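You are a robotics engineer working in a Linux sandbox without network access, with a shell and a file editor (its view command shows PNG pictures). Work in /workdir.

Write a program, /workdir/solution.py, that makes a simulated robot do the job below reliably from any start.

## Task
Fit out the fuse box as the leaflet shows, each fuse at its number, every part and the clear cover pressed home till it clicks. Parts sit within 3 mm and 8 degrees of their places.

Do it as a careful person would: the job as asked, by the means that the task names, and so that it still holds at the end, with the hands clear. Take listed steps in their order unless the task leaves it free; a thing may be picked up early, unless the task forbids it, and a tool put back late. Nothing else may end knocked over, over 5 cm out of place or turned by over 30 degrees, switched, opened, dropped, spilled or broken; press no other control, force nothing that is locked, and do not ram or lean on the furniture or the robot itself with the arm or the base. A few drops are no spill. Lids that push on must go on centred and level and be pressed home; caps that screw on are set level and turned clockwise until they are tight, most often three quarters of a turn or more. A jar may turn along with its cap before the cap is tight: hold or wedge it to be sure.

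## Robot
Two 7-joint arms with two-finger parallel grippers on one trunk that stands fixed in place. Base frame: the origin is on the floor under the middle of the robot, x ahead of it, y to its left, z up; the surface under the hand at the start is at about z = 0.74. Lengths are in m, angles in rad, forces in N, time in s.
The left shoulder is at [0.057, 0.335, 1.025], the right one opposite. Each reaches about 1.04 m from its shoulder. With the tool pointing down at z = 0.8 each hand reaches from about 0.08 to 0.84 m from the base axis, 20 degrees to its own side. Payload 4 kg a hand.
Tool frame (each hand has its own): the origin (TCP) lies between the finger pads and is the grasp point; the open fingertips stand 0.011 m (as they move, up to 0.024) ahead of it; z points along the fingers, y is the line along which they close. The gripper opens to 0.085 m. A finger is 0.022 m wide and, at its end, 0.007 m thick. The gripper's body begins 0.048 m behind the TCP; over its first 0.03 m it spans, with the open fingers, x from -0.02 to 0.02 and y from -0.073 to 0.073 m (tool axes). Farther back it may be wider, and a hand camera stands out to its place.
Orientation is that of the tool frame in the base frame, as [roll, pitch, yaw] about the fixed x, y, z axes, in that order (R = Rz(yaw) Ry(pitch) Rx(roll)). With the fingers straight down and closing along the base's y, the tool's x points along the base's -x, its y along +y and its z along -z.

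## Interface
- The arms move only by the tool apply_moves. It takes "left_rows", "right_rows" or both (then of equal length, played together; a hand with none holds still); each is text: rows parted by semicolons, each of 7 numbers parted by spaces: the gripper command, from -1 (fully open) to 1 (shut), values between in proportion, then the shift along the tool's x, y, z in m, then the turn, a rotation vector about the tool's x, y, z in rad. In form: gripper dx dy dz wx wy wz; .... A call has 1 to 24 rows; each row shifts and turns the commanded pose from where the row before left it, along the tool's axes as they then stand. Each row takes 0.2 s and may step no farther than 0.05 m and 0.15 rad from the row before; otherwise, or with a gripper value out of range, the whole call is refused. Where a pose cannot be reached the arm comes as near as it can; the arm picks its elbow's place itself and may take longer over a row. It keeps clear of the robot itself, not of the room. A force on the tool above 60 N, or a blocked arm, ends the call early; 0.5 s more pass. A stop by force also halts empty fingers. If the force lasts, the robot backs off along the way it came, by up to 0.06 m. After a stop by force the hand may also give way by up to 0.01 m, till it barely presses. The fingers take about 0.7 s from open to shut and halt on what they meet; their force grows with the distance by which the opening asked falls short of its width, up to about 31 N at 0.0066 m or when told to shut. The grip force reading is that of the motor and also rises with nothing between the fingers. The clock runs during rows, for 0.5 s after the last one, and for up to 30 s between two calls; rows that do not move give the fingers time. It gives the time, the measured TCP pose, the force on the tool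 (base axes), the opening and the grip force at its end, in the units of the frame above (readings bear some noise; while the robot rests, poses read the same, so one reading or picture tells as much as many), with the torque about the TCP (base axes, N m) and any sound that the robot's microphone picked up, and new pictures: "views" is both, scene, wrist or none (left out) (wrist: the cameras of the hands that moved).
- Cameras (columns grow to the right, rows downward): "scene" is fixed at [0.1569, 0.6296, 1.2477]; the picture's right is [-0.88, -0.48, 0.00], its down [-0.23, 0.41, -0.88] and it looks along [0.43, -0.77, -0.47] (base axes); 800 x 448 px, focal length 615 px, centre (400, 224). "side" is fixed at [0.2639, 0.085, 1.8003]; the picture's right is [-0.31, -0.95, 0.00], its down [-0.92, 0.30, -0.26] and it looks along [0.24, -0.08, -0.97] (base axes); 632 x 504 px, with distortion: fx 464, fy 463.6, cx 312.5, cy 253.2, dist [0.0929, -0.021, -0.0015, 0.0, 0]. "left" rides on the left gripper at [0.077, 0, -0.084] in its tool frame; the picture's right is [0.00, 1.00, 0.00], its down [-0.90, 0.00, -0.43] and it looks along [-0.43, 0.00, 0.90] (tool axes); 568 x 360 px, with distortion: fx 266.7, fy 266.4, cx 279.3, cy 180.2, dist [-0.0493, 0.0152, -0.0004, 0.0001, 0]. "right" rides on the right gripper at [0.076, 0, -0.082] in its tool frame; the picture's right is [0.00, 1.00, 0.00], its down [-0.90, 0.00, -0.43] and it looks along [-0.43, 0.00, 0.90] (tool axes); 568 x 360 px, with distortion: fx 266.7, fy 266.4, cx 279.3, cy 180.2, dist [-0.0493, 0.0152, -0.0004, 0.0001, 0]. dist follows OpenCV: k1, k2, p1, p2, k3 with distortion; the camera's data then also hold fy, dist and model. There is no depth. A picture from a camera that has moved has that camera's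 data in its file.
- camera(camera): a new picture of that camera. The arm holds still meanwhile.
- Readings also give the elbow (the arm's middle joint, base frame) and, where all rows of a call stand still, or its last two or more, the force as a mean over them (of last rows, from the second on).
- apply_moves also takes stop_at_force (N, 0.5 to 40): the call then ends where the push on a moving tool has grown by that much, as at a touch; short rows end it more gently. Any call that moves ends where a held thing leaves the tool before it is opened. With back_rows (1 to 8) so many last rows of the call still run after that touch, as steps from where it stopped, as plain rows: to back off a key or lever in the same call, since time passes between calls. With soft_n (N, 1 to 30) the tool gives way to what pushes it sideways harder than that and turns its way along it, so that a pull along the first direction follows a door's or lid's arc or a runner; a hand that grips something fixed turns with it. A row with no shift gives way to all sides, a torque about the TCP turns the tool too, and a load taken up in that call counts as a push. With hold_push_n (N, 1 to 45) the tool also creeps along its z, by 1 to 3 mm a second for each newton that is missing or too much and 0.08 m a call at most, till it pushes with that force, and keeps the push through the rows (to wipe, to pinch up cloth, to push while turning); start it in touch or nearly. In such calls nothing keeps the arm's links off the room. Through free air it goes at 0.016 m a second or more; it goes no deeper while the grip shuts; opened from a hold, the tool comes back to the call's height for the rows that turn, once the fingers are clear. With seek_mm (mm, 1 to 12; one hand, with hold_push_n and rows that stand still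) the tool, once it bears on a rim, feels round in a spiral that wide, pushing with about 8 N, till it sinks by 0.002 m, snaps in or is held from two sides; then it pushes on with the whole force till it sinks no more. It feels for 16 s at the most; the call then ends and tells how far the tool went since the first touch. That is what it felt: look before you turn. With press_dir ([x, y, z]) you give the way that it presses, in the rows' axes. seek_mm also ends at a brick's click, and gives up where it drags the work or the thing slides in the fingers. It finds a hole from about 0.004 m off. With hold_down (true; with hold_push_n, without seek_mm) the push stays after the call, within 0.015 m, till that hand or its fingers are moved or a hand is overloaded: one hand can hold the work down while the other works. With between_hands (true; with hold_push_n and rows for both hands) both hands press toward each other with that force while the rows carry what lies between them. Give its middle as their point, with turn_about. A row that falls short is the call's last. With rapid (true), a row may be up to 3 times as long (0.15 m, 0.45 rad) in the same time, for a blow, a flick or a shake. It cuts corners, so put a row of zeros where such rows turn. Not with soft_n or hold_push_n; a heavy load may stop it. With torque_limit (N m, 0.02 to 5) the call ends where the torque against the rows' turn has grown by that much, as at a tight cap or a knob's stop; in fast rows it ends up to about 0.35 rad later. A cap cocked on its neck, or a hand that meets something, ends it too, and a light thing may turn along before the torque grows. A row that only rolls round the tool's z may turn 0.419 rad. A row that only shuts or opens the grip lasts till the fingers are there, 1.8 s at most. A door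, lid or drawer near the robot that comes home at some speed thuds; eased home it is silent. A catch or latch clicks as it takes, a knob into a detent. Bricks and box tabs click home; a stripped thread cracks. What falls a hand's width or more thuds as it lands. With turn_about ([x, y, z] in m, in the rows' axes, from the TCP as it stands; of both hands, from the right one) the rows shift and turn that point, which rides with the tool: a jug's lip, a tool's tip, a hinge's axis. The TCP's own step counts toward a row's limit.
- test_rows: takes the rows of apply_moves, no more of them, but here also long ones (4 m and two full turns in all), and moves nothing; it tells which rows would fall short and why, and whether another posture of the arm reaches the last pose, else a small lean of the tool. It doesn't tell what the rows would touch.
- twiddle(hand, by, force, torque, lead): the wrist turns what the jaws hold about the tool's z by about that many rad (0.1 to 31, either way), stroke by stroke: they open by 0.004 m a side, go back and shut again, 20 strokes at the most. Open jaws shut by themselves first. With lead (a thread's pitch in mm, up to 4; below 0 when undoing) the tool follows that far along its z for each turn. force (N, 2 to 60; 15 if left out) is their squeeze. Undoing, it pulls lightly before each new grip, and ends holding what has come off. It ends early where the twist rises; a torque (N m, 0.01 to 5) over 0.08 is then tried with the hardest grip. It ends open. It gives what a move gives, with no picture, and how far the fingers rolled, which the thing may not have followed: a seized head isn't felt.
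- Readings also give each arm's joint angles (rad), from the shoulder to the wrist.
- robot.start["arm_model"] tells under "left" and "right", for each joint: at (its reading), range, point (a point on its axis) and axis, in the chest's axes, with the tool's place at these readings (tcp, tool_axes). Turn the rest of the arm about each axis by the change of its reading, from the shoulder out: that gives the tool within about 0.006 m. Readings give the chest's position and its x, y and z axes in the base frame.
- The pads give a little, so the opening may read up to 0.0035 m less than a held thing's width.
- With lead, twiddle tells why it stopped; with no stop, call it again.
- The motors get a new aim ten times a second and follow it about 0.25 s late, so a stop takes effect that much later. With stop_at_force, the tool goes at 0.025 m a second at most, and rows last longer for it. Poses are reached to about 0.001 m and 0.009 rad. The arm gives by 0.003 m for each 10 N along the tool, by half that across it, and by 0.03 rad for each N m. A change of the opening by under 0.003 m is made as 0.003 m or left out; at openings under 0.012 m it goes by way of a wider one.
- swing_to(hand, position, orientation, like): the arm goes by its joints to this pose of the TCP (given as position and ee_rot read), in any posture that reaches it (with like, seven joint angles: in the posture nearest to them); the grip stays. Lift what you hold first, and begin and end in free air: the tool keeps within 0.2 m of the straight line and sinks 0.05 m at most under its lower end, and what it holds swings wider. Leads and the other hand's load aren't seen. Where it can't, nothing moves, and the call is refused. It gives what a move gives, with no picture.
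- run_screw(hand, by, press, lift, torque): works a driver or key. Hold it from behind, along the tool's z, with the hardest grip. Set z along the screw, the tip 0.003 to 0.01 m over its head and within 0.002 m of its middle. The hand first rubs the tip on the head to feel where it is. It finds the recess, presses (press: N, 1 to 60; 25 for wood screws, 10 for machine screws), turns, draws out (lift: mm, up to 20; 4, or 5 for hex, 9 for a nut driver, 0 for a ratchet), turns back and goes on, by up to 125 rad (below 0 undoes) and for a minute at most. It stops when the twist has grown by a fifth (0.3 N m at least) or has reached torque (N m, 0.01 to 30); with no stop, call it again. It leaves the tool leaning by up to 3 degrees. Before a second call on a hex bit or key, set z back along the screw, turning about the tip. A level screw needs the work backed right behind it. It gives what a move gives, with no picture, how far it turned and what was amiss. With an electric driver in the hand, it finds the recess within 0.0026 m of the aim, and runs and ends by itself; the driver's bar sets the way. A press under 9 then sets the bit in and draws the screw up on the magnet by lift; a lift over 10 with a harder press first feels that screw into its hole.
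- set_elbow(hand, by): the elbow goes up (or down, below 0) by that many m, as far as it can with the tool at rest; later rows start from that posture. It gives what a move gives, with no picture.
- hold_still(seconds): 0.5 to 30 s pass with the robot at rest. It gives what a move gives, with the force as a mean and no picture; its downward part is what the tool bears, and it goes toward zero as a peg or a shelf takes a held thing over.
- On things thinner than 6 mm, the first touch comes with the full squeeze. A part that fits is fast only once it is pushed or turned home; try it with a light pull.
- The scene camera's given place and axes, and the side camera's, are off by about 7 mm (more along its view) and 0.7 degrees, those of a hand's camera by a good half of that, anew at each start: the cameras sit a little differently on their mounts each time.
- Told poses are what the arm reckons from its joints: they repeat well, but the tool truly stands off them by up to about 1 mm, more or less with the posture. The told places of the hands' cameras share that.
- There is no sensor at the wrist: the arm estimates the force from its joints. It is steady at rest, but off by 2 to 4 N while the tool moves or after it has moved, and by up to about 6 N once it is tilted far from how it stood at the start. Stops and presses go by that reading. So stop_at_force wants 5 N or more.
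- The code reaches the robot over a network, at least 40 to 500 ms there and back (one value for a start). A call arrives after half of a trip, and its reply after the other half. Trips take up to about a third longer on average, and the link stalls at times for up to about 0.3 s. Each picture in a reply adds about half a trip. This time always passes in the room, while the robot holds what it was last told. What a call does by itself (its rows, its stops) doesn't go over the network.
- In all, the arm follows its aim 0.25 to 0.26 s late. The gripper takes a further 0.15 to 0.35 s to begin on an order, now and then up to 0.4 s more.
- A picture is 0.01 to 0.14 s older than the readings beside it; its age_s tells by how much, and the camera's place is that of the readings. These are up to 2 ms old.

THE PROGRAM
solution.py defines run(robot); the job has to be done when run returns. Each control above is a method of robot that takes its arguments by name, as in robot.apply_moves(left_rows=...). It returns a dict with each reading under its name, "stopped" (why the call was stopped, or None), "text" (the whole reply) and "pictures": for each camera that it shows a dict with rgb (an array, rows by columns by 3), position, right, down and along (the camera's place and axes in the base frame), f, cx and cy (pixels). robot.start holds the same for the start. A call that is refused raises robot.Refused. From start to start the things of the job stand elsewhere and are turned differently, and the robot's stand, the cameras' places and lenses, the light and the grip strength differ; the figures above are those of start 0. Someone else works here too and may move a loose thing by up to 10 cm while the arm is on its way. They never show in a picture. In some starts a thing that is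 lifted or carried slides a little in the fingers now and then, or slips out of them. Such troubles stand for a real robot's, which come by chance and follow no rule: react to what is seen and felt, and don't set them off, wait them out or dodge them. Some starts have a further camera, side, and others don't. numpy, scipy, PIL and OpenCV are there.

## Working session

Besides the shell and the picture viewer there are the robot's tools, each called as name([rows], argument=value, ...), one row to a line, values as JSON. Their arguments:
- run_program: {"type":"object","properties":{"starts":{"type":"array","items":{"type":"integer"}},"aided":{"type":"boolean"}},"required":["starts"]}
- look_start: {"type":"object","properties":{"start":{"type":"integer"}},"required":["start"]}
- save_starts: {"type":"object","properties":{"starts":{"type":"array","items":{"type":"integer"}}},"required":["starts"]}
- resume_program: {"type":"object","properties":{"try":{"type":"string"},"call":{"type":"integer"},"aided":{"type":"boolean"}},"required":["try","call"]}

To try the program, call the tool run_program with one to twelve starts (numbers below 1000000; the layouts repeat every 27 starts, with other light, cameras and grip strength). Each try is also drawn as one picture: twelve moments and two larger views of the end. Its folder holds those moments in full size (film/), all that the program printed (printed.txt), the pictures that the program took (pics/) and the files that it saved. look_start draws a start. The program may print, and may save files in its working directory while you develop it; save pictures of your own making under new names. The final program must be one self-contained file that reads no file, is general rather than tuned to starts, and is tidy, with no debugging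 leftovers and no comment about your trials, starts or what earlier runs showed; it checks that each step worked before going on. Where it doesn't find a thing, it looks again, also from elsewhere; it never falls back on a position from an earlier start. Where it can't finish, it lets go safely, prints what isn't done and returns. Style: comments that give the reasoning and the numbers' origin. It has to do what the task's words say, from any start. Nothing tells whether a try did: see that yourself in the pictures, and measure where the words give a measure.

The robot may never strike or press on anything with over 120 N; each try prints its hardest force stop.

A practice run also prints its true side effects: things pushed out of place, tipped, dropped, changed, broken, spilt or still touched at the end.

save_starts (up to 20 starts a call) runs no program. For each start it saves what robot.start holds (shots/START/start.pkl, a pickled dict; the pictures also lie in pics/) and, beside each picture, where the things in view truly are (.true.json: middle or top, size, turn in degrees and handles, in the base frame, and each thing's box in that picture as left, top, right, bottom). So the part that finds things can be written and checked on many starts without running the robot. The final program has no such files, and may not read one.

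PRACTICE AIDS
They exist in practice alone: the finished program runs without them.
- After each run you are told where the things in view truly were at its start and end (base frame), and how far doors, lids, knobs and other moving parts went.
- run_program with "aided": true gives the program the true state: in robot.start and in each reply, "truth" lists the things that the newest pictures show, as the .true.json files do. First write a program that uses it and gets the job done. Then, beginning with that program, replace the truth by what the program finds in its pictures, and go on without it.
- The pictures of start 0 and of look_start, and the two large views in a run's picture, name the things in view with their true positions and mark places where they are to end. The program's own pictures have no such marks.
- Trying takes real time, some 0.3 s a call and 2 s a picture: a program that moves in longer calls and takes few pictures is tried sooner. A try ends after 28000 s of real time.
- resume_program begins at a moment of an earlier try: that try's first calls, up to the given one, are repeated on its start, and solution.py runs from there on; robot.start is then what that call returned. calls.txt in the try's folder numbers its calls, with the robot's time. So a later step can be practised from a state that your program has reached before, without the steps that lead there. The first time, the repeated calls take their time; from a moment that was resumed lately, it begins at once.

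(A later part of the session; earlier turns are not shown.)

```bash
cd /workdir && cat src/g_grips.py && sed -n 1,300p src/h_work.py
```

```text
# ---------------------------------------------------------------- ways to grip

# The parts lie on their sides and go in upright. The hand can lean about 60 degrees with its camera
# on top before it meets the table, so it picks at 60 and is left with 30 for putting in.
SEATING_LEAN = 30 * DEG
BACK_OFF = frame(-Z * 0.055)        # from here the grasp point is in the middle of the hand's picture
SIDE_ROOM = 6 * MM                  # between each open finger and the part


def seating_grip(kind):
    """The tool's pose in the frame of a part that is to be put in. For a part that lies with its y
    axis down, one corner of each fingertip is on the table."""
    tool = pointing_down((0, 0, 0), np.pi / 2, 0 if kind is COVER else SEATING_LEAN)
    corner = np.array([0, PAD_HALF_WIDTH if kind is COVER else kind.thickness / 2, kind.grip - kind.height / 2])
    return shifted(tool, corner - place(tool, (-PAD_HALF_WIDTH, 0, tip_reach(kind.width))))


def ready_pose(kind, middle, axes):
    """A part's pose as seating_grip wants it, from its middle and its level axes."""
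    return frame(middle) @ axes @ (UPRIGHT if kind is COVER else FLAT @ HALF_TURN)


def cant(kind, poses):
    """How far each pose is tilted from lying flat or, for the cover, from standing."""
    up = poses[..., 2, :3]
    level = up[..., 2] if kind is COVER else np.hypot(up[..., 0], up[..., 1]) if kind is FLASHER else np.abs(up[..., 1])
    return np.arccos(np.clip(level, -1, 1))


def laying_leans(kind, held):
    """(cost, lean) for the two best leans of the hand for putting down what it holds like this.
    A part that is let go within 45 degrees of flat topples flat."""
    leans = np.arange(-60, 46, 2.5)
    cants = cant(kind, frame(turn=np.outer(np.pi - leans * DEG, Y)) @ held) / DEG
    costs = np.where(cants < 45, cants / 10, 7) + np.abs(leans) / 30
    gentle = np.where(np.abs(leans) <= max(0, abs(leans[costs.argmin()]) - 20), costs, np.inf)
    return [(costs[k], leans[k] * DEG) for k in {costs.argmin(), gentle.argmin()}]


def roll_of(part):
    """The least turn about its axis that would bring the round flasher's blades level; 0 for other parts."""
    roll = np.arctan2(-part.pose[2, 0], part.pose[2, 1]) if part.kind is FLASHER else 0
    return (roll + np.pi / 2) % np.pi - np.pi / 2


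def level_pose(part):
    return part.pose @ frame(turn=Z * roll_of(part))


def holds(part, hand, failed):
    """For each direction from which the hand could pinch two opposite faces of the part: the costs
    and the tool's poses for several places and depths, the part's width, and its span between the fingers."""
    kind, pose = part.kind, level_pose(part)
    cloud = place(pose, kind.cloud)
    low, high = np.sort(kind.body.moved(pose).corners()[:, 2])[[0, -1]]
    # The fingertips go down to the body's lowest point, or less far: 22 mm of pad, or two thirds of a tall part.
    asides, lifts = grid(np.array([0, -4, 4, -8, 8, -11, 11]) * MM, np.array([0.3, 1.5, 3, 5, 8, 12]) * MM).T
    levels = max(low, high - max(0.022, 0.64 * (high - low))) + lifts
    care = 1 + len(failed)
    for axis, flip in itertools.product(range(3), (-1, 1)):
        across = flip * pose[:3, axis]
        along = cloud @ across
        width, faces = np.ptp(along), [cloud[side * along > (side * along).max() - 0.1 * MM] for side in (-1, 1)]
        if abs(across[2]) > 0.72 or width > FULL_OPENING - 3 * SIDE_ROOM:
            continue
        down, upright = unit(across * across[2] - Z), frame(part.middle)
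        upright[:3, :3] = np.transpose([np.cross(across, down), across, down])
        for lean in (0, -20, 20, -40, 40):
            square = upright @ frame(turn=Y * lean * DEG)
            effort = min(laying_leans(kind, inverse(square) @ pose))[0] / care + abs(lean) / 60 + (axis == 2)
            # Beside a wall or far out, the hand may have to come askew. The squeeze then turns the part.
            for skew, tilt in grid((0, -18, 18, -35, 35), (0, -12, 12)):
                tool = frame(part.middle, Z * skew * DEG) @ shifted(square, -part.middle) @ frame(turn=X * tilt * DEG)
                spans = place(inverse(tool), kind.shape.moved(pose).corners())[:, 1]
                if not hand.in_reach(tool, -0.01) or np.ptp(spans) > FULL_OPENING - 2 * SIDE_ROOM:
                    continue
                ends = spans.min() - 2 * SIDE_ROOM, spans.max() + 2 * SIDE_ROOM
                tips = place(tool, grid((-PAD_HALF_WIDTH, PAD_HALF_WIDTH), ends, [0]))
                depths = (levels - tips[:, 2].min() - asides * tool[2, 0]) / tool[2, 2]
                # A good grip has much of each face under its pad, and evenly about the part's middle.
                shares, offset = 1, 0
                for x, _, z in (place(inverse(tool), face).T for face in faces):
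                    inside = (np.abs(x - asides[:, None]) < PAD_HALF_WIDTH) & (z < depths[:, None] - 0.5 * MM)
                    shares = np.minimum(shares, inside.mean(1) * max(1, np.ptp(x) / (2 * PAD_HALF_WIDTH)))
                    offset = offset + inside @ x / np.maximum(inside.sum(1), 1) / 2
                again = sum(abs(old[:3, 1] @ tool[:3, 1]) > 0.9 and old[:3, 2] @ tool[:3, 2] > 0.96 for old in failed)
                costs = (np.interp(shares, (0.1, 0.35, 1), (9, 3.3, 0)) + np.abs(offset) / (4 * MM)
                         + effort + abs(skew) / 14 + abs(tilt) / 8 + 2 * again / care)
                tools = tool @ frame(np.c_[asides, np.full(len(asides), sum(ends) / 2), depths - tip_reach(width)])
                fit = ((shares > (0.6 if kind is FLASHER else 0.45 if axis == 2 else 0.12))
                       & hand.in_reach(tools, 3 * MM) & hand.in_reach(tools @ BACK_OFF, 3 * MM))
                if fit.any():
                    yield costs[fit], tools[fit], width, np.ptp(spans)


def fetching_grips(part, hand, obstacles, failed):
    """(cost, tool pose, opening) of the best grips that are clear of the obstacles, cheapest first.
    Those that are like one of the failed tool poses cost more, and with each failure here a firm hold
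    and room for the fingers count for more against an easy way to lay the part down."""
    near, grips = obstacles.near(part.middle, 0.3), []
    failed = [old for old in failed if np.linalg.norm(old[:3, 3] - part.middle) < 0.05]
    for costs, tools, width, span in sorted(holds(part, hand, failed), key=lambda hold: hold[0].min()):
        if len(grips) == 16 and costs.min() > grips[-1][0]:
            break
        best = (np.inf,)
        # Room between the fingers and the part, room round the fingers (mm), and the cost of having so little.
        for inside, outside, narrow in ((6, 4, 0), (4.5, 2.5, 0.6), (3, 1.5, 1.6), (2, 0.5, 3.2)):
            opening, narrow = span + 2 * inside * MM, narrow * (1 + len(failed) / 2)
            shape = finger_shape(opening, width).grown(np.array([outside, outside, 0]) * MM) + HAND_BODY.grown(2 * MM)
            totals = np.where(shape.gaps(tools, near, MM) > 0, costs + narrow, np.inf)
            best = min(best, (totals.min(), tools[totals.argmin()], opening), key=lambda grip: grip[0])
            if best[0] < costs.min() + narrow + 0.6:
                break
        if np.isfinite(best[0]):
            grips = sorted([*grips, best], key=lambda grip: grip[0])[:16]
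    return grips


# ---------------------------------------------------------------- the job

DOWN = 2.5 * MM     # a part that is home reads within 1.7 mm of its height; one in its funnel, 3.5 mm higher
GONE = -4.5 * MM    # a part that has fallen over is at least 6 mm lower
ATTEMPTS = 10


class Fitter:
    """Does the job. Either hand fetches a part and lays it in front of the box with its pins to the
    left; the right hand picks it up from there and puts it in."""

    def __init__(self, robot):
        self.left, self.right = self.hands = Hand(robot, "left"), Hand(robot, "right")
        self.bench = None
        self.last_seen = {}         # for each kind, where a search begins
        self.setbacks = 0           # how many attempts in a row have failed
        self.failed = []            # tool poses of the grips that did not bring their part away

    # ------------------------------------------------------------ getting about

    def obstacles(self, hand):
        other = self.right if hand is self.left else self.left
        unknown = Shape.spans(((150, 1200), (-900, 900), (700, 800)))     # nothing loose is 60 mm tall
        known = unknown if self.bench is None else self.bench.fixtures() + self.bench.clutter()
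        return known + other.shape().moved(other.pose)

    def hands_for(self, point):
        """Both hands, the better one for this point first. The right one does all that it reaches with ease."""
        easy = np.linalg.norm((point - self.right.shoulder)[:2]) < 0.62
        return (self.right, self.left) if easy or point[1] < 0 else (self.left, self.right)

    def arrive(self, hand, goal, then=()):
        """Brings the hand to the goal, with the other one out of the way. Gives whether it could."""
        if not hand.in_reach(np.array([goal, *then])).all():
            return False
        for other in self.hands:
            if other is not hand and not other.kind and not other.at(other.rest):
                other.park(self.obstacles(other))
        obstacles = self.obstacles(hand)
        return hand.shape().gaps(goal, obstacles)[0] > 2 * MM and hand.reach(goal, obstacles, then)

    def first_reached(self, hand, options):
        """Tries the options, each a goal and the poses after it, and again with the arm untwisted."""
        for _ in range(2):
            for number, (goal, *then) in enumerate(options):
                if self.arrive(hand, goal, then):
                    return number
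            hand.park(self.obstacles(hand))
        return None

    def park(self):
        for hand in self.hands:
            hand.park(self.obstacles(hand))

    # ------------------------------------------------------------ looking

    def view_from(self, hand, goal):
        """A list with the picture from that tool pose, or an empty one. Shut fingers would hide its middle."""
        hand.asked = FULL_OPENING
        return [hand.look()] if self.arrive(hand, goal) else []

    def view_of(self, hand, target, distance, yaw, lean):
        """The same for a target and a side (degrees, for the right hand; mirrored for the left)."""
        return self.view_from(hand, looking_at(target, distance, -hand.side * yaw * DEG, lean * DEG))

    def find_box(self):
        """Finds the box, and with it calibrates both cameras."""
        self.park()
        for x, y in grid((0.58, 0.43, 0.7), (-0.05, 0.15, -0.25)):
            views = self.view_of(self.right, np.array([x, y, TABLE]), 0.32, -180, -30)
            match, box = spot_box(*views) if views else (0, None)
            if match > 0.45:        # the box matches by 0.55 to 0.7, anything else by 0.35 at most
                break
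        else:
            raise Setback("it is not to be found")
        rough = frame(np.r_[box[:2, 3], TABLE + BOX_HEIGHT], turn_of(box))
        for hand in (self.right, self.left):
            views = []
            for distance in (0.19, 0.24):
                for yaw, lean in ((-270, 20), (-270, -10), (-180, -25), (-180, -50), (-90, -45), (-90, -10), (0, -5)):
                    views += self.view_of(hand, place(rough, (0.035, -0.04, 0)), distance, yaw, lean)
                box = calibrate(hand, views, rough)
                if box is not None:
                    break
                hand.park(self.obstacles(hand))
            else:
                raise Setback("too few pictures show it clearly")
            self.bench = self.bench or Bench(box)
            rough = frame(np.r_[box[:2, 3], TABLE + BOX_HEIGHT], turn_of(box))
            hand.bias = hand.bias + box[:3, 3] - self.bench.box[:3, 3]
            hand.read(hand.reply)

    def survey_view(self, spot, again=False):
        """A picture from 0.3 m above the spot, by the hand on that side; the second time from elsewhere."""
        hand = self.hands_for(np.r_[spot, TABLE])[0]
        sides = [(-180, -22), (-180, -40), (-90, -25)] if spot[0] > 0.5 else [(-90, -25), (0, -20), (-180, -10)]
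        for yaw, lean in sides[again:]:
            views = self.view_of(hand, np.r_[spot, TABLE], 0.3, yaw, lean)
            if views:
                break
        return views

    def survey(self):
        """Finds the leaflet and the loose parts."""
        views = []
        for spot in ((0.58, 0.12), (0.75, 0.12), (0.75, 0.36), (0.58, 0.36), (0.4, 0.36),       # a round of the table
                     (0.4, 0.12), (0.4, -0.1), (0.4, -0.33), (0.4, -0.56), (0.58, -0.56),
                     (0.75, -0.56), (0.75, -0.33), (0.58, -0.33), (0.58, -0.1), (0.75, -0.1)):
            views += self.survey_view(spot)
        if not self.bench.find_leaflet(views):
            for spot in grid([0.78], (-0.25, 0, 0.25)):
                views += self.survey_view(spot, again=True)
            self.bench.find_leaflet(views)
        self.bench.loose = []
        self.bench.notice(views)

    def locate(self, kind):
        """A loose part of this kind whose pose can be relied on. If none is known, the whole table is
        searched twice, from different sides and beginning where one was last seen."""
        spots = grid((0.36, 0.48, 0.6, 0.74), np.arange(-0.6, 0.5, 0.2))
        last = self.last_seen.get(kind, self.right.rest[:3, 3])[:2]
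        spots = [last, *spots[np.linalg.norm(spots - last, axis=1).argsort()]]

        def candidates():
            return [part for part in self.bench.loose if part.kind is kind
                    and not (part.needs_a_look and any(np.linalg.norm(part.middle - at) < 0.012 for at in refuted))]

        def remoteness(part):       # one that lies on the box has to come away first
            return np.linalg.norm(part.middle[:2] - last) - 0.3 * part.quality - (part.middle[2] > TABLE + 0.025)

        for again in (False, True):
            refuted = []
            for number, spot in enumerate(spots):
                # A twin that is not accounted for may have fallen onto the box, so it is sought nearby first.
                count = 1 if again or number > 4 else self.bench.unseated.count(kind)
                while len(parts := sorted(candidates(), key=remoteness)[:count]) == count:
                    unsure = [part for part in parts if part.needs_a_look]
                    if not unsure:
                        return parts[0]
                    refuted.append(unsure[0].middle)
                    self.inspect(unsure[0])
                if number != 4 or kind is COVER or not self.grope(kind, last, np.inf if again else 0.06):
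                    self.bench.notice(self.survey_view(spot, again), wanted=kind)
        return None

    def inspect(self, part):
        """Looks at the part closely from three sides."""
        middle, views = part.middle, []
        hand = self.hands_for(middle)[0]
        sides = [*grid(np.arange(-315, 1, 45), (10, -55)),
                 (-180, -25), (-90, -25), (-180, -45), (-135, -40), (-225, -40)]      # within reach for far parts too
        goals = [looking_at(middle, 0.18, yaw * DEG, lean * DEG) for yaw, lean in sides]
        screen = self.bench.fixtures() + self.bench.clutter(*self.bench.rivals(part))
        top = middle[None] + 2 * MM * Z
        goals = [goal for goal in goals if not screen.hides(top, (goal @ CAMERA)[:3, 3])[0]] or goals
        if part.kind is FLASHER:        # its blades show from that end and from the sides only
            goals = [goal for goal in goals if (goal @ CAMERA)[:3, 2] @ part.pose[:3, 2] > -0.25]

        def likeness(goal):
            # The first view is to face the pins or the cover's side, each further one to differ from those before.
            sight = (goal @ CAMERA)[:3, 2]
            first = np.cross(part.pose[:3, 1], Z) if part.kind is COVER else part.pose[:3, 2]
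            alike = max((sight @ view.pose[:3, 2] for view in views), default=-sight @ first)
            return alike + 0.03 * apart(goal, hand.pose)[1]

        while goals and len(views) < 3:
            views += self.view_from(hand, goals.pop(np.argmin([likeness(goal) for goal in goals])))
        self.bench.settle(part, views)

    # ------------------------------------------------------------ picking up and putting down

    def approach(self, hand, part, grips):
        """Brings the open hand before the first of the grips that it can reach, and looks at the part
        from there. Gives that grip, as the part now lies."""
        hand.asked = grips[0][1]
        number = self.first_reached(hand, [(tool @ BACK_OFF, tool) for tool, _ in grips])
        if number is None:
            return None
        tool, opening = grips[number]
        self.failed.append(tool)        # till it has worked
        hand.move(tool @ BACK_OFF, opening=opening)
        view, before = hand.look(), part.pose
        self.last_seen[part.kind] = part.middle
        if not part.track(view, self.bench):
            part.doubt()
            raise Setback("it does not lie as was thought")
        tool = part.pose @ inverse(before) @ tool
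        self.bench.notice([view], part)        # its neighbours may have been moved
        if hand.shape().gaps(tool, self.bench.clutter(part))[0] < -2 * MM:
            raise Setback("something has come in the way")
        part.doubt()        # from here on the fingers may shift it
        return tool

    def take(self, hand, part):
        """Shuts the fingers on the part, checks that they hold it, notes how it sits in them and lifts it."""
        kind = part.kind
        give = (6 if kind is COVER else 3.5) * MM       # the pads give, and a cover on its side is 4 mm narrower
        hand.move(opening=0)
        pose, level = (inverse(hand.pose) @ pose for pose in (part.pose, level_pose(part)))
        axis = np.abs(level[1, :3]).argmax()
        squaring = np.cross(level[:3, axis] * np.sign(level[1, axis]), Y)
        # The squeeze turns the part square to the pads, or some of the way: the opening tells how far,
        # and whether a pad has passed over the pins.
        for shape, share in itertools.product((kind.shape, kind.body), (1, 0.75, 0.5, 0.25, 0)):
            turn = frame(pose[:3, 3], squaring * share) @ frame(-pose[:3, 3])
            spans = place(turn @ level, shape.corners())[:, 1]
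            if -give < hand.opening - np.ptp(spans) < 2 * MM:
                break
        else:
            hand.move(opening=max(np.ptp(spans), hand.opening) + SIDE_ROOM)
            raise Setback("the fingers did not close on it as planned")
        hand.kind, hand.held = kind, shifted(turn @ pose, -Y * (spans.min() + spans.max()) / 2)
        hand.taken_at = hand.pose
        hand.draw_up(0.045)
        self.bench.loose.remove(part)
        self.failed.pop()

    def fetch(self, part):
        """Takes the part wherever it lies and lays it ready for the right hand."""
        obstacles, plans = self.bench.clutter(part) + self.bench.furniture(), []
        for hand in self.hands_for(part.middle):
            grips = fetching_grips(part, hand, obstacles, self.failed)
            plans += [(grips[0][0] + 1.5 * len(plans), hand, grips)] if grips else []
        for _, hand, grips in sorted(plans, key=lambda plan: plan[0]):
            tool = self.approach(hand, part, [grip[1:] for grip in grips])
            if tool is not None:
                break
        else:
            part.doubt()
            raise Setback("no hand can get at it")
        over = shifted(tool, Z * 2 * MM)
        hand.move(over @ frame(-Z * min(0.025, part.kind.radius)))
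        # Open fingers that straddle a rack meet nothing, and must not sink so far that they shut on it.
        lower, fixtures = frame(np.outer(np.arange(1, 6), -Z * MM)) @ tool, self.bench.fixtures()
        stopped = finger_shape(hand.opening).grown((-2 * MM, -2 * MM, 0)).gaps(lower, fixtures) < 0
        clear = finger_shape(hand.opening, 0).gaps(lower, self.bench.furniture()) > MM
        if not hand.touch_down(tool, over, farther=np.cumprod(stopped | clear).sum() * MM):
            raise Setback("the fingers met something on the way down")
        self.take(hand, part)
        self.lay_down(self.hand_over(hand) if part.kind is COVER and cant(COVER, part.pose) > 60 * DEG else hand)

    def hand_over(self, giver):
        """Rights a cover that has fallen over. It is held out with its top toward the other hand, which takes
        it beside the first. Both hands lean by as much. Gives the hand that has it now."""
        taker = self.left if giver is self.right else self.right
        shown = frame((0.42, 0, 0.88), -X * taker.side * np.arccos(np.clip(-giver.held[2, 2], -1, 1)) / 2)
        tools = shown @ frame(turn=np.outer((1, -1), Z * np.pi / 2)) @ inverse(giver.held)
        if self.first_reached(giver, [(tool,) for tool in tools]) is None:
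            raise Setback("the arm cannot hold it out")
        pose, taker.asked = giver.pose @ giver.held, COVER.width + 4 * SIDE_ROOM
        tools = [pose @ frame(Y * end) @ seating_grip(COVER) @ turn
                 for end in (0.05, -0.05) for turn in (np.eye(4), HALF_TURN)]
        room = (finger_shape(taker.asked, COVER.width) + HAND_BODY).gaps(
            tools, (finger_shape(giver.opening) + HAND_BODY).moved(giver.pose))
        tools = [tools[k] for k in np.argsort(-room) if room[k] > 5 * MM]
        number = self.first_reached(taker, [(tool @ BACK_OFF, tool) for tool in tools])
        if number is None:
            raise Setback("the other arm cannot take it over")
        taker.move(tools[number] @ BACK_OFF)
        taker.move(tools[number], step=4 * MM, stop_at_force=8)
        taker.move(opening=0)
        taken = abs(taker.opening - COVER.width) < 6 * MM
        if taken:
            taker.kind, taker.held, taker.taken_at = COVER, inverse(taker.pose) @ pose, taker.pose
            giver.kind = giver.held = None
        free = giver if taken else taker
        free.move(opening=COVER.width + 2 * SIDE_ROOM)
        free.move(free.pose @ BACK_OFF)
        if not taken:
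            raise Setback("the other hand did not get hold of it")
        return taker

    def grope(self, kind, near, within):
        """Feels for a part that can't be seen against the box: the fingers shut over one free patch of it
        after another, nearest first. Lays down what they catch, and gives whether there was anything."""
        opening, bench = 0.065, self.bench
        # They shut along the two lanes of the case, and across each socket.
        lanes = frame(grid((-27, 33), np.arange(55, -150, -24), [-8]) * MM)
        sockets = frame(np.array([socket for _, socket, _ in STEPS[:-1]]) * MM, Z * np.pi / 2)
        patches = bench.box @ np.r_[sockets, lanes]
        distances = np.linalg.norm(patches[:, :2, 3] - near, axis=1)
        for patch in patches[distances.argsort()][:(distances < within).sum()]:
            for lean, hand in itertools.product((0, -20 * DEG, 20 * DEG), self.hands_for(patch[:3, 3])):
                tool = patch @ pointing_down((0, 0, 0), 0, lean) @ frame(-Z * tip_reach(0))
                tool, hand.asked = shifted(tool, Z * (2.5 * MM + PAD_HALF_WIDTH * abs(np.sin(lean)))), opening
                if (finger_shape(opening, 0).gaps(tool, bench.furniture() + bench.clutter())[0] > 1.5 * MM
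                        and self.arrive(hand, shifted(tool, Z * 0.045), [tool])):
                    break
            else:
                continue
            hand.move(opening=opening)
            if hand.move(tool, step=4 * MM, stop_at_force=6) or hand.pose[2, 3] < tool[2, 3] + 3 * MM:
                hand.move(opening=0)
                if hand.opening > NO_PART:      # how it is held isn't known, but it reaches little lower than the tips
                    hand.kind, hand.held = kind, inverse(hand.pose) @ patch @ resting(kind, FLAT, -kind.pin_length)
                    hand.taken_at = hand.pose
                    hand.draw_up(0.045)
                    self.lay_down(hand)
```

```bash
cd /workdir && sed -n 300,610p src/h_work.py
```

```text
                    self.lay_down(hand)
                    return True
            hand.rise(tool[2, 3] + 0.045 - hand.pose[2, 3])
        return False

    def stages(self, kind):
        """(cost, pose) of the free places before the box where the right hand could pick up such a part."""
        hand = self.right
        # The wrist is most at ease where the hand points a little away from the robot, rather than straight left.
        x, y, heading = grid(np.arange(-0.23, -0.1, 0.02), np.arange(-0.24, 0.4, 0.02), (-25, -15, -5, 3)).T
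        height = (kind.height if kind is COVER else kind.thickness) / 2
        axes = self.bench.box @ frame(np.c_[x, y, np.full(len(x), height - BOX_HEIGHT)], np.outer(heading * DEG, Z))
        poses = axes @ ready_pose(kind, (0, 0, 0), np.eye(4))
        tools = poses @ seating_grip(kind)
        things = self.bench.clutter() + self.bench.furniture()
        shape = finger_shape(kind.width + 2 * SIDE_ROOM, kind.width) + HAND_BODY
        room = np.minimum(shape.gaps(tools, things, 0.02), kind.shape.gaps(poses, things, 0.045) - 0.025)
        costs = (np.hypot(axes[:, 0, 3] - 0.42, axes[:, 1, 3] - 0.11) * 8 + np.abs(heading + 15) / 20
                 + (0.02 - room) * 100 + 2 * ~hand.in_reach(tools @ BACK_OFF, 0.015) + RANDOM.uniform(0, 0.3, len(x)))
        usable = (room > 3 * MM) & hand.in_reach(tools, 0.04) & hand.in_reach(tools @ BACK_OFF)
        return [(costs[k], axes[k]) for k in costs.argsort() if usable[k]]

    def lay_down(self, hand):
        """Lays the held part on a free place, and looks how it came to lie."""
        kind, shape, options = hand.kind, hand.shape(), []
        stages, leans = self.stages(kind)[:8], laying_leans(kind, hand.held)
        for (cost, stage), (effort, lean), turn in itertools.product(stages, leans, (0, -90, 90, 180)):
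            tool = pointing_down((0, 0, 0), 0, lean)
            pose = tool @ hand.held
            tool = stage @ frame(turn=Z * turn * DEG) @ inverse(frame(pose[:3, 3]) @ level_axes(pose)) @ tool
            bearing = finger_shape(hand.opening) + kind.shape.moved(hand.held)
            low = bearing.moved(tool).corners()[:, 2].min()
            if kind is FLASHER and cant(kind, pose) < 10 * DEG:
                low = min(finger_shape(hand.opening).moved(tool).corners()[:, 2].min(), stage[2, 3] - kind.width / 2)
            tool = shifted(tool, Z * (self.bench.table - low))
            options.append((cost + effort + 5 * (turn != 0), tool))
        things = self.bench.clutter() + self.bench.furniture()
        tools = [tool for _, tool in sorted(options, key=lambda option: option[0])
                 if hand.in_reach(tool) and shape.gaps(tool, things)[0] > 8 * MM][:24] + [hand.taken_at]
        number = self.first_reached(hand, [(shifted(tool, Z * 0.03), tool) for tool in tools])
        if number is None:
            raise Setback("there is no place to put it down")
        hand.move(shifted(tools[number], Z * 6 * MM))
        hand.touch_down(tools[number])
        self.last_seen[kind] = (hand.pose @ hand.held)[:3, 3]
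        hand.let_go(0.055)
        self.bench.notice([hand.look()])

    def roll(self, part):
        """Rolls the flasher under the shut fingertips till its blades are level. Gives False where there is no room."""
        hand, kind = self.right, part.kind
        # Its top travels twice as far as its axis, and it runs on by a tenth. The tips' width lasts for 70 degrees.
        way = np.clip(0.9 * roll_of(part), -70 * DEG, 70 * DEG) * kind.width * np.cross(part.pose[:3, 2], Z)
        top = part.middle + Z * (kind.width / 2 + tip_reach(0)) - way / 4
        tools = pointing_down(top, turn_of(level_axes(part.pose))[2]) @ np.array([np.eye(4), HALF_TURN])
        rolled, hand.asked = shifted(part.pose, way / 2), 0
        if kind.shape.gaps(rolled, self.bench.clutter(part) + self.bench.furniture())[0] < 4 * MM:
            return False
        number = self.first_reached(hand, [(shifted(tool, Z * 0.02), tool, shifted(tool, way)) for tool in tools])
        if number is None:
            return False
        part.doubt()
        hand.move(shifted(tools[number], Z * 4 * MM))
        hand.push(7, steer=0)
        hand.push(7, shifted(hand.pose, way), steer=0)
        hand.rise(0.04)
        part.pose = rolled
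        return True

    def ready_grip(self, part):
        """The tool's pose and opening for the seating grip, or None where the part doesn't lie ready for that."""
        kind, axes = part.kind, level_axes(part.pose)
        axes = axes @ HALF_TURN if kind is COVER and axes[1, 1] < 0 else axes
        tool, opening = ready_pose(kind, part.middle, axes) @ seating_grip(kind), kind.width + 2 * SIDE_ROOM
        things = self.bench.clutter(part) + self.bench.furniture()
        room = (finger_shape(opening, kind.width) + HAND_BODY).gaps([tool, tool @ BACK_OFF], things).min()
        headed = kind is COVER or -50 * DEG < turn_of(axes)[2] < 10 * DEG
        ready = part.lies_free and headed and room > 2 * MM and self.right.in_reach(tool, 0.02)
        return (tool, opening) if ready else None

    def pick(self, part, grip):
        """Takes the part in the seating grip. Gives False, and leaves it, where the arm cannot get there."""
        hand, kind = self.right, part.kind
        tool = self.approach(hand, part, [grip])
        if tool is None:
            return False
        hand.move(shifted(tool, Z * 6 * MM))
        if kind is COVER:
            hand.move(tool)
        elif not hand.touch_down(tool):
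            raise Setback("the fingers met something on the way down")
        self.take(hand, part)
        if kind is not COVER:       # the fingertips' corners and the part's side were both on the table
            corner = place(hand.taken_at, (-PAD_HALF_WIDTH, 0, tip_reach(kind.width)))
            pose = hand.taken_at @ hand.held
            hand.held = inverse(hand.taken_at) @ shifted(pose, Z * (corner[2] + kind.thickness / 2 - pose[2, 3]))
        return True

    # ------------------------------------------------------------ putting in

    def way_in(self, home):
        """The tool's pose for the held part at home. Of the two ways round, the one with the camera
        to the right and toward the robot is taken, unless the hand has no room there."""
        hand, kind = self.right, self.right.kind
        # The fingers count as thicker, so that they can't straddle a neighbour: they would pull it out.
        shape = finger_shape(kind.width, kind.width - 10 * MM) + HAND_BODY.grown(4 * MM)
        tools = sorted(np.array([home, home @ HALF_TURN]) @ inverse(hand.held), key=lambda tool: tool[:2, 0].sum())
        tips = place(home, -Z * (kind.height / 2 + kind.pin_length))
        # At the end of its reach the hand leans up to a fifth less, and the part goes in tilted by as much.
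        for tool, share in itertools.product(tools, (0, 0.1, 0.2)):
            tool = frame(tips, tipping(tool, -Z) * share) @ shifted(tool, -tips)
            if hand.in_reach(tool, 3 * MM) and shape.gaps(tool, self.obstacles(hand))[0] > -3 * MM:
                return tool
        raise Setback("the hand has no room at the socket")

    def insert(self, step, tool):
        """Pushes the held part into its socket till it clicks, or as far as the grip allows."""
        hand, kind, home = self.right, step.kind, step.home
        travel = 7 * MM if kind is COVER else kind.pin_length       # from the first touch to home
        # The part is turned upright before the box, where there is room.
        over = shifted(tool, Z * (travel + 0.03))
        before = shifted(over, X * (self.bench.box[0, 3] - 0.11 - home[0, 3]))
        hand.clicked = False
        if self.first_reached(hand, [(before, over, tool)]) is None:
            raise Setback("the arm cannot reach the socket")
        if kind in FUSES.values() and has_shifted(hand.look(), kind, hand.pose @ hand.held):
            raise Setback("it has shifted in the fingers")
        if not self.arrive(hand, over, [tool]):
            raise Setback("the arm cannot reach the socket")

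        def wiggle(force, turn=0):
            middle = frame(home[:3, 3], Z * turn * DEG) @ shifted(hand.pose, -home[:3, 3])
            swing = np.minimum(2 * MM, kind.size / 6)      # a thin part would twist in the fingers
            hand.push(force, *[shifted(middle, swing * way) for way in compass(12)], middle)

        def height():
            return hand.pose[2, 3] - tool[2, 3]

        # The sockets' funnels catch pins that come 1.3 mm off, so places that far round the middle are tried too.
        for number, aside in enumerate([0 * X, *1.5 * MM * compass(3, RANDOM.uniform(0, 2 * np.pi))]):
            aim = shifted(tool, aside - 0.5 * MM * X + Z * (travel + 3.5 * MM))
            if not hand.move(aim, step=0.01, stop_at_force=10) and height() > travel + 6 * MM:
                step.blocked = True
                hand.rise(0.02)
                hand.move(before)
                raise Setback("something lies on the socket")
            hand.move(aim)      # a second, short move takes up what friction left of the first
            hand.push(7, steer=0)
            hand.push(kind.force)
            for turn in (0, 4, 4, -12, -4) if kind is FLASHER else (0,):    # its blades' heading is known least well
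                if not hand.clicked:
                    wiggle(kind.force, turn)
            if not hand.clicked and height() < 0.75 * travel:
                wiggle(1.4 * kind.force)
            # Pins that stand beside the slot let the hand sink too, as the part keels over in the fingers.
            astray = np.linalg.norm((hand.pose - tool)[:2, 3]) > 3 * MM
            if hand.clicked or number > 0 and height() < DOWN and not astray:
                return
            hand.rise(travel + 0.01 - height())
            if astray:
                break
        hand.move(over, before)
        raise Setback("it does not go in")

    def press(self, step):
        """Presses on the part's top with the shut fingertips, harder if it hasn't clicked or isn't down.
        Gives how much higher than at home the top was felt."""
        hand, top, tools = self.right, place(step.home, Z * step.kind.height / 2), []
        yaws = sorted((90, -90), key=lambda yaw: apart(pointing_down(top, yaw * DEG), hand.pose)[1])
        for lean, yaw in grid((0, 12, 24), yaws):       # for far sockets the hand leans toward the robot
            tool = frame(turn=-Y * lean * DEG) @ pointing_down((0, 0, 0), turn_of(self.bench.box)[2] + yaw * DEG)
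            edges = place(tool, grid([0], (-TIP_THICKNESS, TIP_THICKNESS), [tip_reach(0)]))
            tools.append(shifted(tool, top - edges[edges[:, 2] < edges[:, 2].min() + MM].mean(0)))
        tools = [tool for tool in tools if hand.in_reach(tool, 5 * MM)]
        hand.asked = 0
        number = self.first_reached(hand, [(shifted(tool, Z * 0.025), tool) for tool in tools])
        if number is None:
            raise Setback("the arm cannot reach it to press it")
        for force in (16, 30, 30):
            hand.move(shifted(tools[number], Z * 6 * MM))
            hand.push(force)
            excess = hand.pose[2, 3] - tools[number][2, 3]
            hand.rise(0.045 - min(excess, 0))
            if hand.clicked and excess < DOWN or excess < GONE:
                break
        return excess

    def take_back(self, kind, tool, held):
        """Takes hold of the part again as it was held, and draws it out of its socket."""
        hand = self.right
        hand.asked = kind.width + 2 * 4 * MM
        hand.move(*sweep(hand.pose, shifted(tool, Z * 0.04)))
        hand.move(tool, step=4 * MM, stop_at_force=7)
        hand.move(opening=0)
        if abs(hand.opening - kind.width) < 3 * MM:
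            hand.kind, hand.held = kind, held
            hand.draw_up(0.05)
        else:
            hand.let_go(0.05)

    def put_in(self, step):
        """Brings the step's part to its socket and leaves it there."""
        hand, kind = self.right, step.kind
        for number in range(6):
            part = self.locate(kind)
            if part is None:
                step.attempts += ATTEMPTS // 2
                self.survey()       # afresh, in case it has passed for something else
                raise Setback("it is not to be found")
            grip = self.ready_grip(part)
            # Blades that lie far from level are hard to make out, and would need the hand to lean out of its reach.
            if grip and number < 4 and abs(roll_of(part)) > 22 * DEG and self.roll(part):
                continue
            if grip and self.pick(part, grip):
                break
            self.fetch(part)
        else:
            raise Setback("it will not lie ready")
        tool, held = self.way_in(step.home), hand.held
        try:
            self.insert(step, tool)
        except Setback as setback:
            # A part that has slipped right over its socket may stand in it, and need only the press.
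            if setback.lost and np.linalg.norm((setback.lost[1] - step.home[:3, 3])[:2]) < 8 * MM:
                step.grip = tool, held
            raise
        step.grip = tool, held
        hand.let_go(kind.height)

    def seat(self, step):
        """One attempt at getting the step's part home."""
        if step.blocked:
            step.blocked = False
            self.grope(step.kind, step.home[:2, 3], 0.045)
        if step.grip is None:
            self.put_in(step)
        excess = self.press(step)
        (tool, held), step.grip = step.grip, None
        if not (self.right.clicked and GONE < excess < DOWN):
            if excess > GONE:
                self.take_back(step.kind, shifted(tool, Z * excess), held)
            raise Setback("it did not click home", (step.kind, step.home[:3, 3]))
        self.bench.tick(step)
        self.failed = []

    def recheck(self):
        """Wherever a catch was heard to let go, presses the parts round that place and feels if they are home."""
        for hand in self.hands:
            while hand.pops and COVER in self.bench.unseated:
                for step in self.bench.seated:
                    self.right.clicked = True
                    near = np.linalg.norm((hand.pops[0] - step.home[:3, 3])[:2]) < 0.04
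                    if near and not GONE < self.press(step) < DOWN:
                        step.done = False
                        raise Setback(f"the {step.kind.name} has come out", (step.kind, step.home[:3, 3]))
                hand.pops.pop(0)

    # ------------------------------------------------------------ the whole job

    def attempt(self, name, action, *arguments):
        """Gives whether the action went through. It begins with the hands empty and clear of the work."""
        try:
            for hand in self.hands:
                if hand.pose[2, 3] < 0.83:
                    (hand.draw_up if hand.kind else hand.rise)(0.04)
                if hand.kind:
                    self.lay_down(hand)
            if self.setbacks > 1:       # from another posture, what failed twice may work
                self.park()
            self.recheck()
            action(*arguments)
            self.setbacks = 0
        except (Setback, ValueError) as setback:       # the latter where a fit had nothing to go by
            print(f"{name}: {setback}")
            self.setbacks += 1
            if getattr(setback, "lost", None):
                self.last_seen.update([setback.lost])
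        return self.setbacks == 0

    def persist(self, name, action):
        return any(self.attempt(name, action) for _ in range(ATTEMPTS))

    def next_step(self, allowed):
        """The first step that is open and has attempts left. The cover stays off while a fuse is missing."""
        fuses_in = not set(FUSES.values()) & set(self.bench.unseated)
        return next((step for step in self.bench.steps if not step.done and step.attempts < allowed
                     and (fuses_in or step.kind is not COVER)), None)

    def fit_out(self):
        for allowed in (ATTEMPTS, 2 * ATTEMPTS):     # a part that was hemmed in or hidden may lie free later
            while step := self.next_step(allowed):
                step.attempts += 1
                self.attempt(step.kind.name, self.seat, step)


def run(robot):
    fitter = Fitter(robot)
    if fitter.persist("fuse box", fitter.find_box) and fitter.persist("survey", fitter.survey):
        fitter.fit_out()
        names = ", ".join(kind.name for kind in fitter.bench.unseated)
        print(f"Not fitted: {names}." if names else "All parts are fitted and have clicked home.")
    else:
        print("Nothing is fitted: the fuse box and its parts could not be made out.")
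    fitter.persist("parking", fitter.park)
```

```bash
cd /workdir && cat src/a_base.py && cat xl.py && cat tmp/f1.py
```

```text
"""Fits out the fuse box: relays, flasher, igniter, diode, fuses and cover, in the leaflet's order.

The hands' cameras are calibrated on the box itself, and the loose parts are found by their colours and
shapes. Each part is laid down in front of the box, picked up again in a grip that can stand it upright,
pushed into its socket and pressed till it clicks. A step that fails raises a Setback and starts over
from what is then seen. Lengths are in m and poses in the base frame, unless something else is said.
"""
import functools
import itertools
import re

import cv2
import numpy as np
from scipy.ndimage import map_coordinates
from scipy.spatial.transform import Rotation

MM = 0.001
DEG = np.pi / 180
X, Y, Z = np.eye(3)


# ---------------------------------------------------------------- geometry

def frame(at=(0, 0, 0), turn=(0, 0, 0)):
    """A 4 x 4 pose from a place and a rotation vector, or many poses from many of them."""
    at, turn = np.broadcast_arrays(np.array(at, float), np.array(turn, float))
    pose = np.tile(np.eye(4), (*at.shape[:-1], 1, 1))
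    pose[..., :3, :3] = Rotation.from_rotvec(turn.reshape(-1, 3).copy()).as_matrix().reshape(*at.shape, 3)
    pose[..., :3, 3] = at
    return pose


def inverse(pose):
    return np.linalg.inv(pose)


def place(pose, points):
    return np.asarray(points) @ pose[:3, :3].T + pose[:3, 3]


def turn_of(pose):
    return Rotation.from_matrix(pose[:3, :3]).as_rotvec()


def shifted(pose, by):
    return frame(by) @ pose


def nudged(pose, step):
    """The pose after a small step in its own axes: three shifts in mm, three turns in mrad."""
    return pose @ frame(step[..., :3] * MM, step[..., 3:] * MM)


def apart(a, b):
    """Distance and angle between two poses."""
    return np.linalg.norm(a[:3, 3] - b[:3, 3]), np.linalg.norm(turn_of(inverse(a) @ b))


def between(a, b, share):
    pose = a @ frame(turn=turn_of(inverse(a) @ b) * share)
    pose[:3, 3] = a[:3, 3] + (b[:3, 3] - a[:3, 3]) * share
    return pose


def unit(vectors):
    return vectors / np.maximum(np.linalg.norm(vectors, axis=-1, keepdims=True), 1e-12)


def grid(*axes):
    """All combinations of the values, one to a row."""
    return np.array(list(itertools.product(*axes)), float)


def compass(count, first=0.0):
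    """So many level directions, evenly all round."""
    angles = first + np.arange(count) * 2 * np.pi / count
    return np.c_[np.cos(angles), np.sin(angles), np.zeros(count)]


class Shape:
    """A set of cuboids: the poses of their middles and their half sizes."""

    def __init__(self, poses=(), halves=()):
        self.poses, self.halves = np.reshape(poses, (-1, 4, 4)), np.reshape(halves, (-1, 3))

    @classmethod
    def spans(cls, *cuboids):
        """From the ranges of x, y and z of each cuboid, in mm."""
        low, high = np.moveaxis(np.sort(cuboids) * MM, -1, 0)
        return cls(frame((low + high) / 2), (high - low) / 2)

    def __add__(self, other):
        return Shape(np.r_[self.poses, other.poses], np.r_[self.halves, other.halves])

    def moved(self, pose):
        """The shape at this pose, or its copies at these poses."""
        poses = np.reshape(pose, (-1, 1, 4, 4))
        return type(self)(poses @ self.poses, np.tile(self.halves, (len(poses), 1)))

    def grown(self, by):
        return type(self)(self.poses, self.halves + by)

    def corners(self):
        local = grid(*[(-1, 1)] * 3) * self.halves[:, None]
        return (local @ self.poses[:, :3, :3].transpose(0, 2, 1) + self.poses[:, None, :3, 3]).reshape(-1, 3)

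    def near(self, point, reach):
        """Those cuboids that come within about that reach of the point."""
        local = ((point - self.poses[:, None, :3, 3]) @ self.poses[:, :3, :3])[:, 0]
        keep = (np.abs(local) < self.halves + reach).all(1)
        return Shape(self.poses[keep], self.halves[keep])

    def depths(self, eye, rays):
        """How far along each ray from the eye each cuboid begins (infinite where the ray misses it)."""
        turns = self.poses[:, :3, :3].transpose(0, 2, 1)
        start = np.float32(turns @ (eye - self.poses[:, :3, 3])[..., None])
        ways = (np.float32(turns).reshape(-1, 3) @ np.float32(rays).T).reshape(len(turns), 3, len(rays))
        enter, leave = self.crossings(start, ways + np.float32(1e-12), np.float32(self.halves[..., None]))
        return np.where((enter < leave) & (leave > 0), enter, np.inf)

    @staticmethod
    def crossings(start, ways, halves):
        middle, half = -start / ways, np.abs(halves / ways)
        return (middle - half).max(1), (middle + half).min(1)

    def hides(self, points, eye):
        """Whether the shape stands between the eye and each point."""
        return (self.depths(eye, points - eye) < 1).any(0)

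    def gaps(self, poses, other, far=0.03):
        """For each pose of this shape its gap to the other, up to far; below 0 where they overlap.
        It is the widest gap along the 15 axes that can part two cuboids."""
        own = self.moved(poses)
        reach, other_reach = ((np.abs(s.poses[:, :3, :3]) @ s.halves[..., None])[..., 0] for s in (own, other))
        offsets = other.poses[:, :3, 3] - own.poses[:, None, :3, 3]
        i, j = np.nonzero((np.abs(offsets) < reach[:, None] + other_reach + far).all(-1))
        back = own.poses[i, :3, :3].transpose(0, 2, 1)
        turn, t = back @ other.poses[j, :3, :3], back @ offsets[i, j][..., None]
        a, b, size = own.halves[i][:, :, None], other.halves[j][:, None], np.abs(turn)
        p, q = [1, 2, 0], [2, 0, 1]
        faces = np.abs(t) - a - (size * b).sum(2, keepdims=True)
        other_faces = np.abs((t * turn).sum(1, keepdims=True)) - b - (size * a).sum(1, keepdims=True)
        edges = (np.abs(t[:, q] * turn[:, p] - t[:, p] * turn[:, q]) - a[:, p] * size[:, q] - a[:, q] * size[:, p]
                 - b[..., p] * size[..., q] - b[..., q] * size[..., p])
        edges = np.where(size < 0.999, edges / np.sqrt(np.maximum(1 - turn ** 2, 1e-6)), -np.inf)
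        gaps = np.full(len(own.poses) // len(self.poses), far)
        np.minimum.at(gaps, i // len(self.poses), np.maximum(np.maximum(faces, other_faces), edges).max((1, 2)))
        return gaps


class Can(Shape):
    """Cylinders round the z axes of the cuboids. Only rays tell them from cuboids."""

    @staticmethod
    def crossings(start, ways, halves):
        enter, leave = Shape.crossings(start[:, 2:], ways[:, 2:], halves[:, 2:])
        speed = (ways[:, :2] ** 2).sum(1)
        middle = -(start[:, :2] * ways[:, :2]).sum(1) / speed
        half = np.sqrt(np.maximum(middle ** 2 - ((start[:, :2] ** 2).sum(1) - halves[:, 0] ** 2) / speed, 0))
        return np.maximum(enter, middle - half), np.minimum(leave, middle + half)


class Mirror(Can):
    """Shiny cylinders, of which only those places count that throw a ray back upward."""

    def depths(self, eye, rays):
        depths = super().depths(eye, rays)
        cans, hits = np.nonzero(np.isfinite(depths))
        ways, axes = rays[hits], self.poses[cans, :3, 2]
        spots = eye + ways * depths[cans, hits, None] - self.poses[cans, :3, 3]
        normals = unit(spots - axes * (spots * axes).sum(1, keepdims=True))
        downward = ways[:, 2] < 2 * normals[:, 2] * (ways * normals).sum(1)
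        depths[cans[downward], hits[downward]] = np.inf
        return depths
# experiment helpers on top of core
from core import *
KINDS=[*FUSES.values(), BLACK_RELAY, WHITE_RELAY, FLASHER, IGNITER, DIODE, COVER]
import pickle,time,os,glob,json
np.set_printoptions(suppress=True,precision=2,linewidth=170)
def shot(h,tag):
    pic=h.robot.camera(camera=h.name)['pictures'][h.name]
    pickle.dump(dict(pic=pic,p=h.pose[:3,3],R=h.pose[:3,:3],w=h.opening,hand=h.name),open(tag+'.pkl','wb'))
    return View(pic,h)
class H:
    def __init__(s,name='right',mount=None): s.name=name; s.bias=np.zeros(3); s.mount=np.zeros(6) if mount is None else np.array(mount,float)
def mk(f,hs):
    d=pickle.load(open(f,'rb')); h=hs[d['hand']] if isinstance(hs,dict) else hs
    h.pose=np.eye(4); h.pose[:3,:3]=d['R']; h.pose[:3,3]=d['p']; h.opening=d['w']; v=View(d['pic'],h); v.file=f; return v
def truth(s):
    T={}
    for f in glob.glob(f'/workdir/shots/{s}/pics/*.true.json'):
        for t in json.load(open(f))['things']: T[(t['name'],tuple(t['centre']))]=t
    return list(T.values())
def start_no(): return int(os.getcwd().split('start')[-1])
def save(name,rgb,sc=1,gam=1):
    im=(255*(np.clip(rgb,0,255)/255)**gam).astype(np.uint8)
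    if sc!=1: im=cv2.resize(im,None,fx=sc,fy=sc,interpolation=cv2.INTER_CUBIC if sc>1 else cv2.INTER_AREA)
    cv2.imwrite(name,im[...,::-1])
def tile(ims,cols):
    h=max(i.shape[0] for i in ims); w=max(i.shape[1] for i in ims)
    ims=[cv2.copyMakeBorder(i,0,h-i.shape[0],0,w-i.shape[1],0) for i in ims]
    while len(ims)%cols: ims.append(np.zeros_like(ims[0]))
    return np.vstack([np.hstack(ims[i:i+cols]) for i in range(0,len(ims),cols)])
def rundir(s): return glob.glob(f'/workdir/runs/02[45]_start{s}')[0]
def hands(s):
    C=pickle.load(open('/workdir/tmp/cal.pkl','rb')); hs={}
    for n in('left','right'):
        m,b=C.get((s,n),(None,C[s,'right' if (s,'right') in C else 'left'][1])); hs[n]=H(n,m); hs[n].box=b
    return hs
def views(s,pat='*'):
    hs=hands(s); return [mk(f,hs) for f in sorted(glob.glob(f'{rundir(s)}/{pat}.pkl'))]
SS=[1,2,6,7,9,11,14,15,20,23,26]
def draw(im,v,shape,col=(0,255,0),sc=1,off=(0,0)):
    C=shape.corners().reshape(-1,8,3)
    for c in C:
        if (place(inverse(v.pose),c)[:,2]<.02).any(): continue
        for a in range(8):
            for b in (1,2,4):
                if not a&b:
                    p=(v.pixels(np.linspace(c[a],c[a|b],6))-off+.5)*sc-.5
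                    if np.abs(p).max()<3000: cv2.polylines(im,[np.int32(p*16)],False,col,1,cv2.LINE_AA,4)
def crop(v,at,r,sc,shapes=(),gam=.7):
    u=np.round(v.pixels(np.array(at))).astype(int); u=np.clip(u,0,v.size); im=cv2.copyMakeBorder(v.rgb,r,r,r,r,0)[u[1]:u[1]+2*r,u[0]:u[0]+2*r]
    im=np.uint8(np.clip(cv2.resize(255*(im/255)**gam,None,fx=sc,fy=sc,interpolation=cv2.INTER_CUBIC),0,255))
    for s,c in zip(shapes,[(0,255,0),(255,0,255),(0,255,255)]): draw(im,v,s,c,sc,u-r)
    return im
PAL=dict(haze=(0,0,0),wood=(225,215,190),black=(0,0,0),grey=(120,120,120),white=(255,255,255),green=(0,200,0),blue=(0,80,255),purple=(170,0,220),red=(255,0,0),brown=(120,50,0),orange=(255,140,0),yellow=(255,255,0))
def classmap(v): return sum(m[...,None]*np.float32(PAL[k]) for k,m in v.materials.items())
def kind_of(t):
    n=t['name'].split(); return next(k for k in KINDS if k.name.split()[-1]==n[-1] and (n[-1] not in('fuse','relay') or k.name.split()[0]==n[0]))
def ctr(p): return place(p.pose,-Z*p.kind.pin_length/2)
RN={id(None):'free',id(FLAT):'flat',id(UPRIGHT):'up',id(HEAD_DOWN):'down',id(ON_EDGE):'edge'}
def load(run,n):
    d=pickle.load(open(glob.glob(f'/workdir/runs/{run}*/v{n:04d}.pkl')[0],'rb')); h=H(d['hand'],d['mount']); h.box=d['box']; h.bias=d.get('bias',h.bias)
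    h.pose=np.eye(4); h.pose[:3,:3]=d['R']; h.pose[:3,3]=d['p']; h.opening=d['w']; v=View(d['pic'],h); v.d=d; v.n=n
    v.kind=None if d['kind'] is None else KINDS[d['kind']]; v.held=d['held']
    return v
def bench_of(v):
    B=Bench(v.hand.box)
    for k,p in v.d['seated']: min((s for s in B.steps if s.kind is KINDS[k]),key=lambda s:apart(s.home,p if 'bias' in v.d else B.box@p)[0]).done=True
    B.leaflet=Shape(*v.d['leaflet'])
    for k,pose in v.d['loose']:
        p=Part.__new__(Part); p.kind=KINDS[k]; p.pose=pose; p.inspected=False; p.area=p.score=1e-4; p.quality=.8; p.rest=None; B.loose.append(p)
    return B
def looks(run,pat):
    import re
    return [int(l.split()[0]) for l in open(glob.glob(f'/workdir/runs/{run}*/log.txt')[0]) if l[0].isdigit() and re.search(pat+r'\S* look',l)]
def lab(im,t): cv2.putText(im,str(t),(2,12),0,.4,(255,255,0)); return im
def truth_near(v,at):
    T=v.d['truth']; T=T['things'] if isinstance(T,dict) else T
    return min(T,key=lambda q:np.linalg.norm(q['centre']-np.array(at)))
from xl import *
run='048_start1585'
ims=[]
for n in looks(run,'survey_view'):
    if n<460 or len(ims)>=18: continue
    v=load(run,n); T=v.d['truth']; T=T['things'] if isinstance(T,dict) else T
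    t=[t for t in T if 'flasher' in t['name']]
    if not t: continue
    c=np.array(t[0]['centre'])
    if v.faces(c):
        B=bench_of(v); bl=[(k.name,m) for k,m in B.blobs(v,FLASHER) if np.linalg.norm(m-c)<.04]
        p=Part(FLASHER,c,[v],B)
        print(n,c,t[0].get('tilt'),bl,'fit q %.2f'%p.quality,p.middle,[ (q.kind.name,q.middle) for q in B.loose if np.linalg.norm(q.middle-c)<.06])
        ims.append(lab(crop(v,c,35,3),n))
        w=View.__new__(View); w.__dict__.update(v.__dict__); w.rgb=np.uint8(classmap(v)/255); ims.append(crop(w,c,35,3,gam=1))
save('tmp/a.png',tile(ims,6))
```

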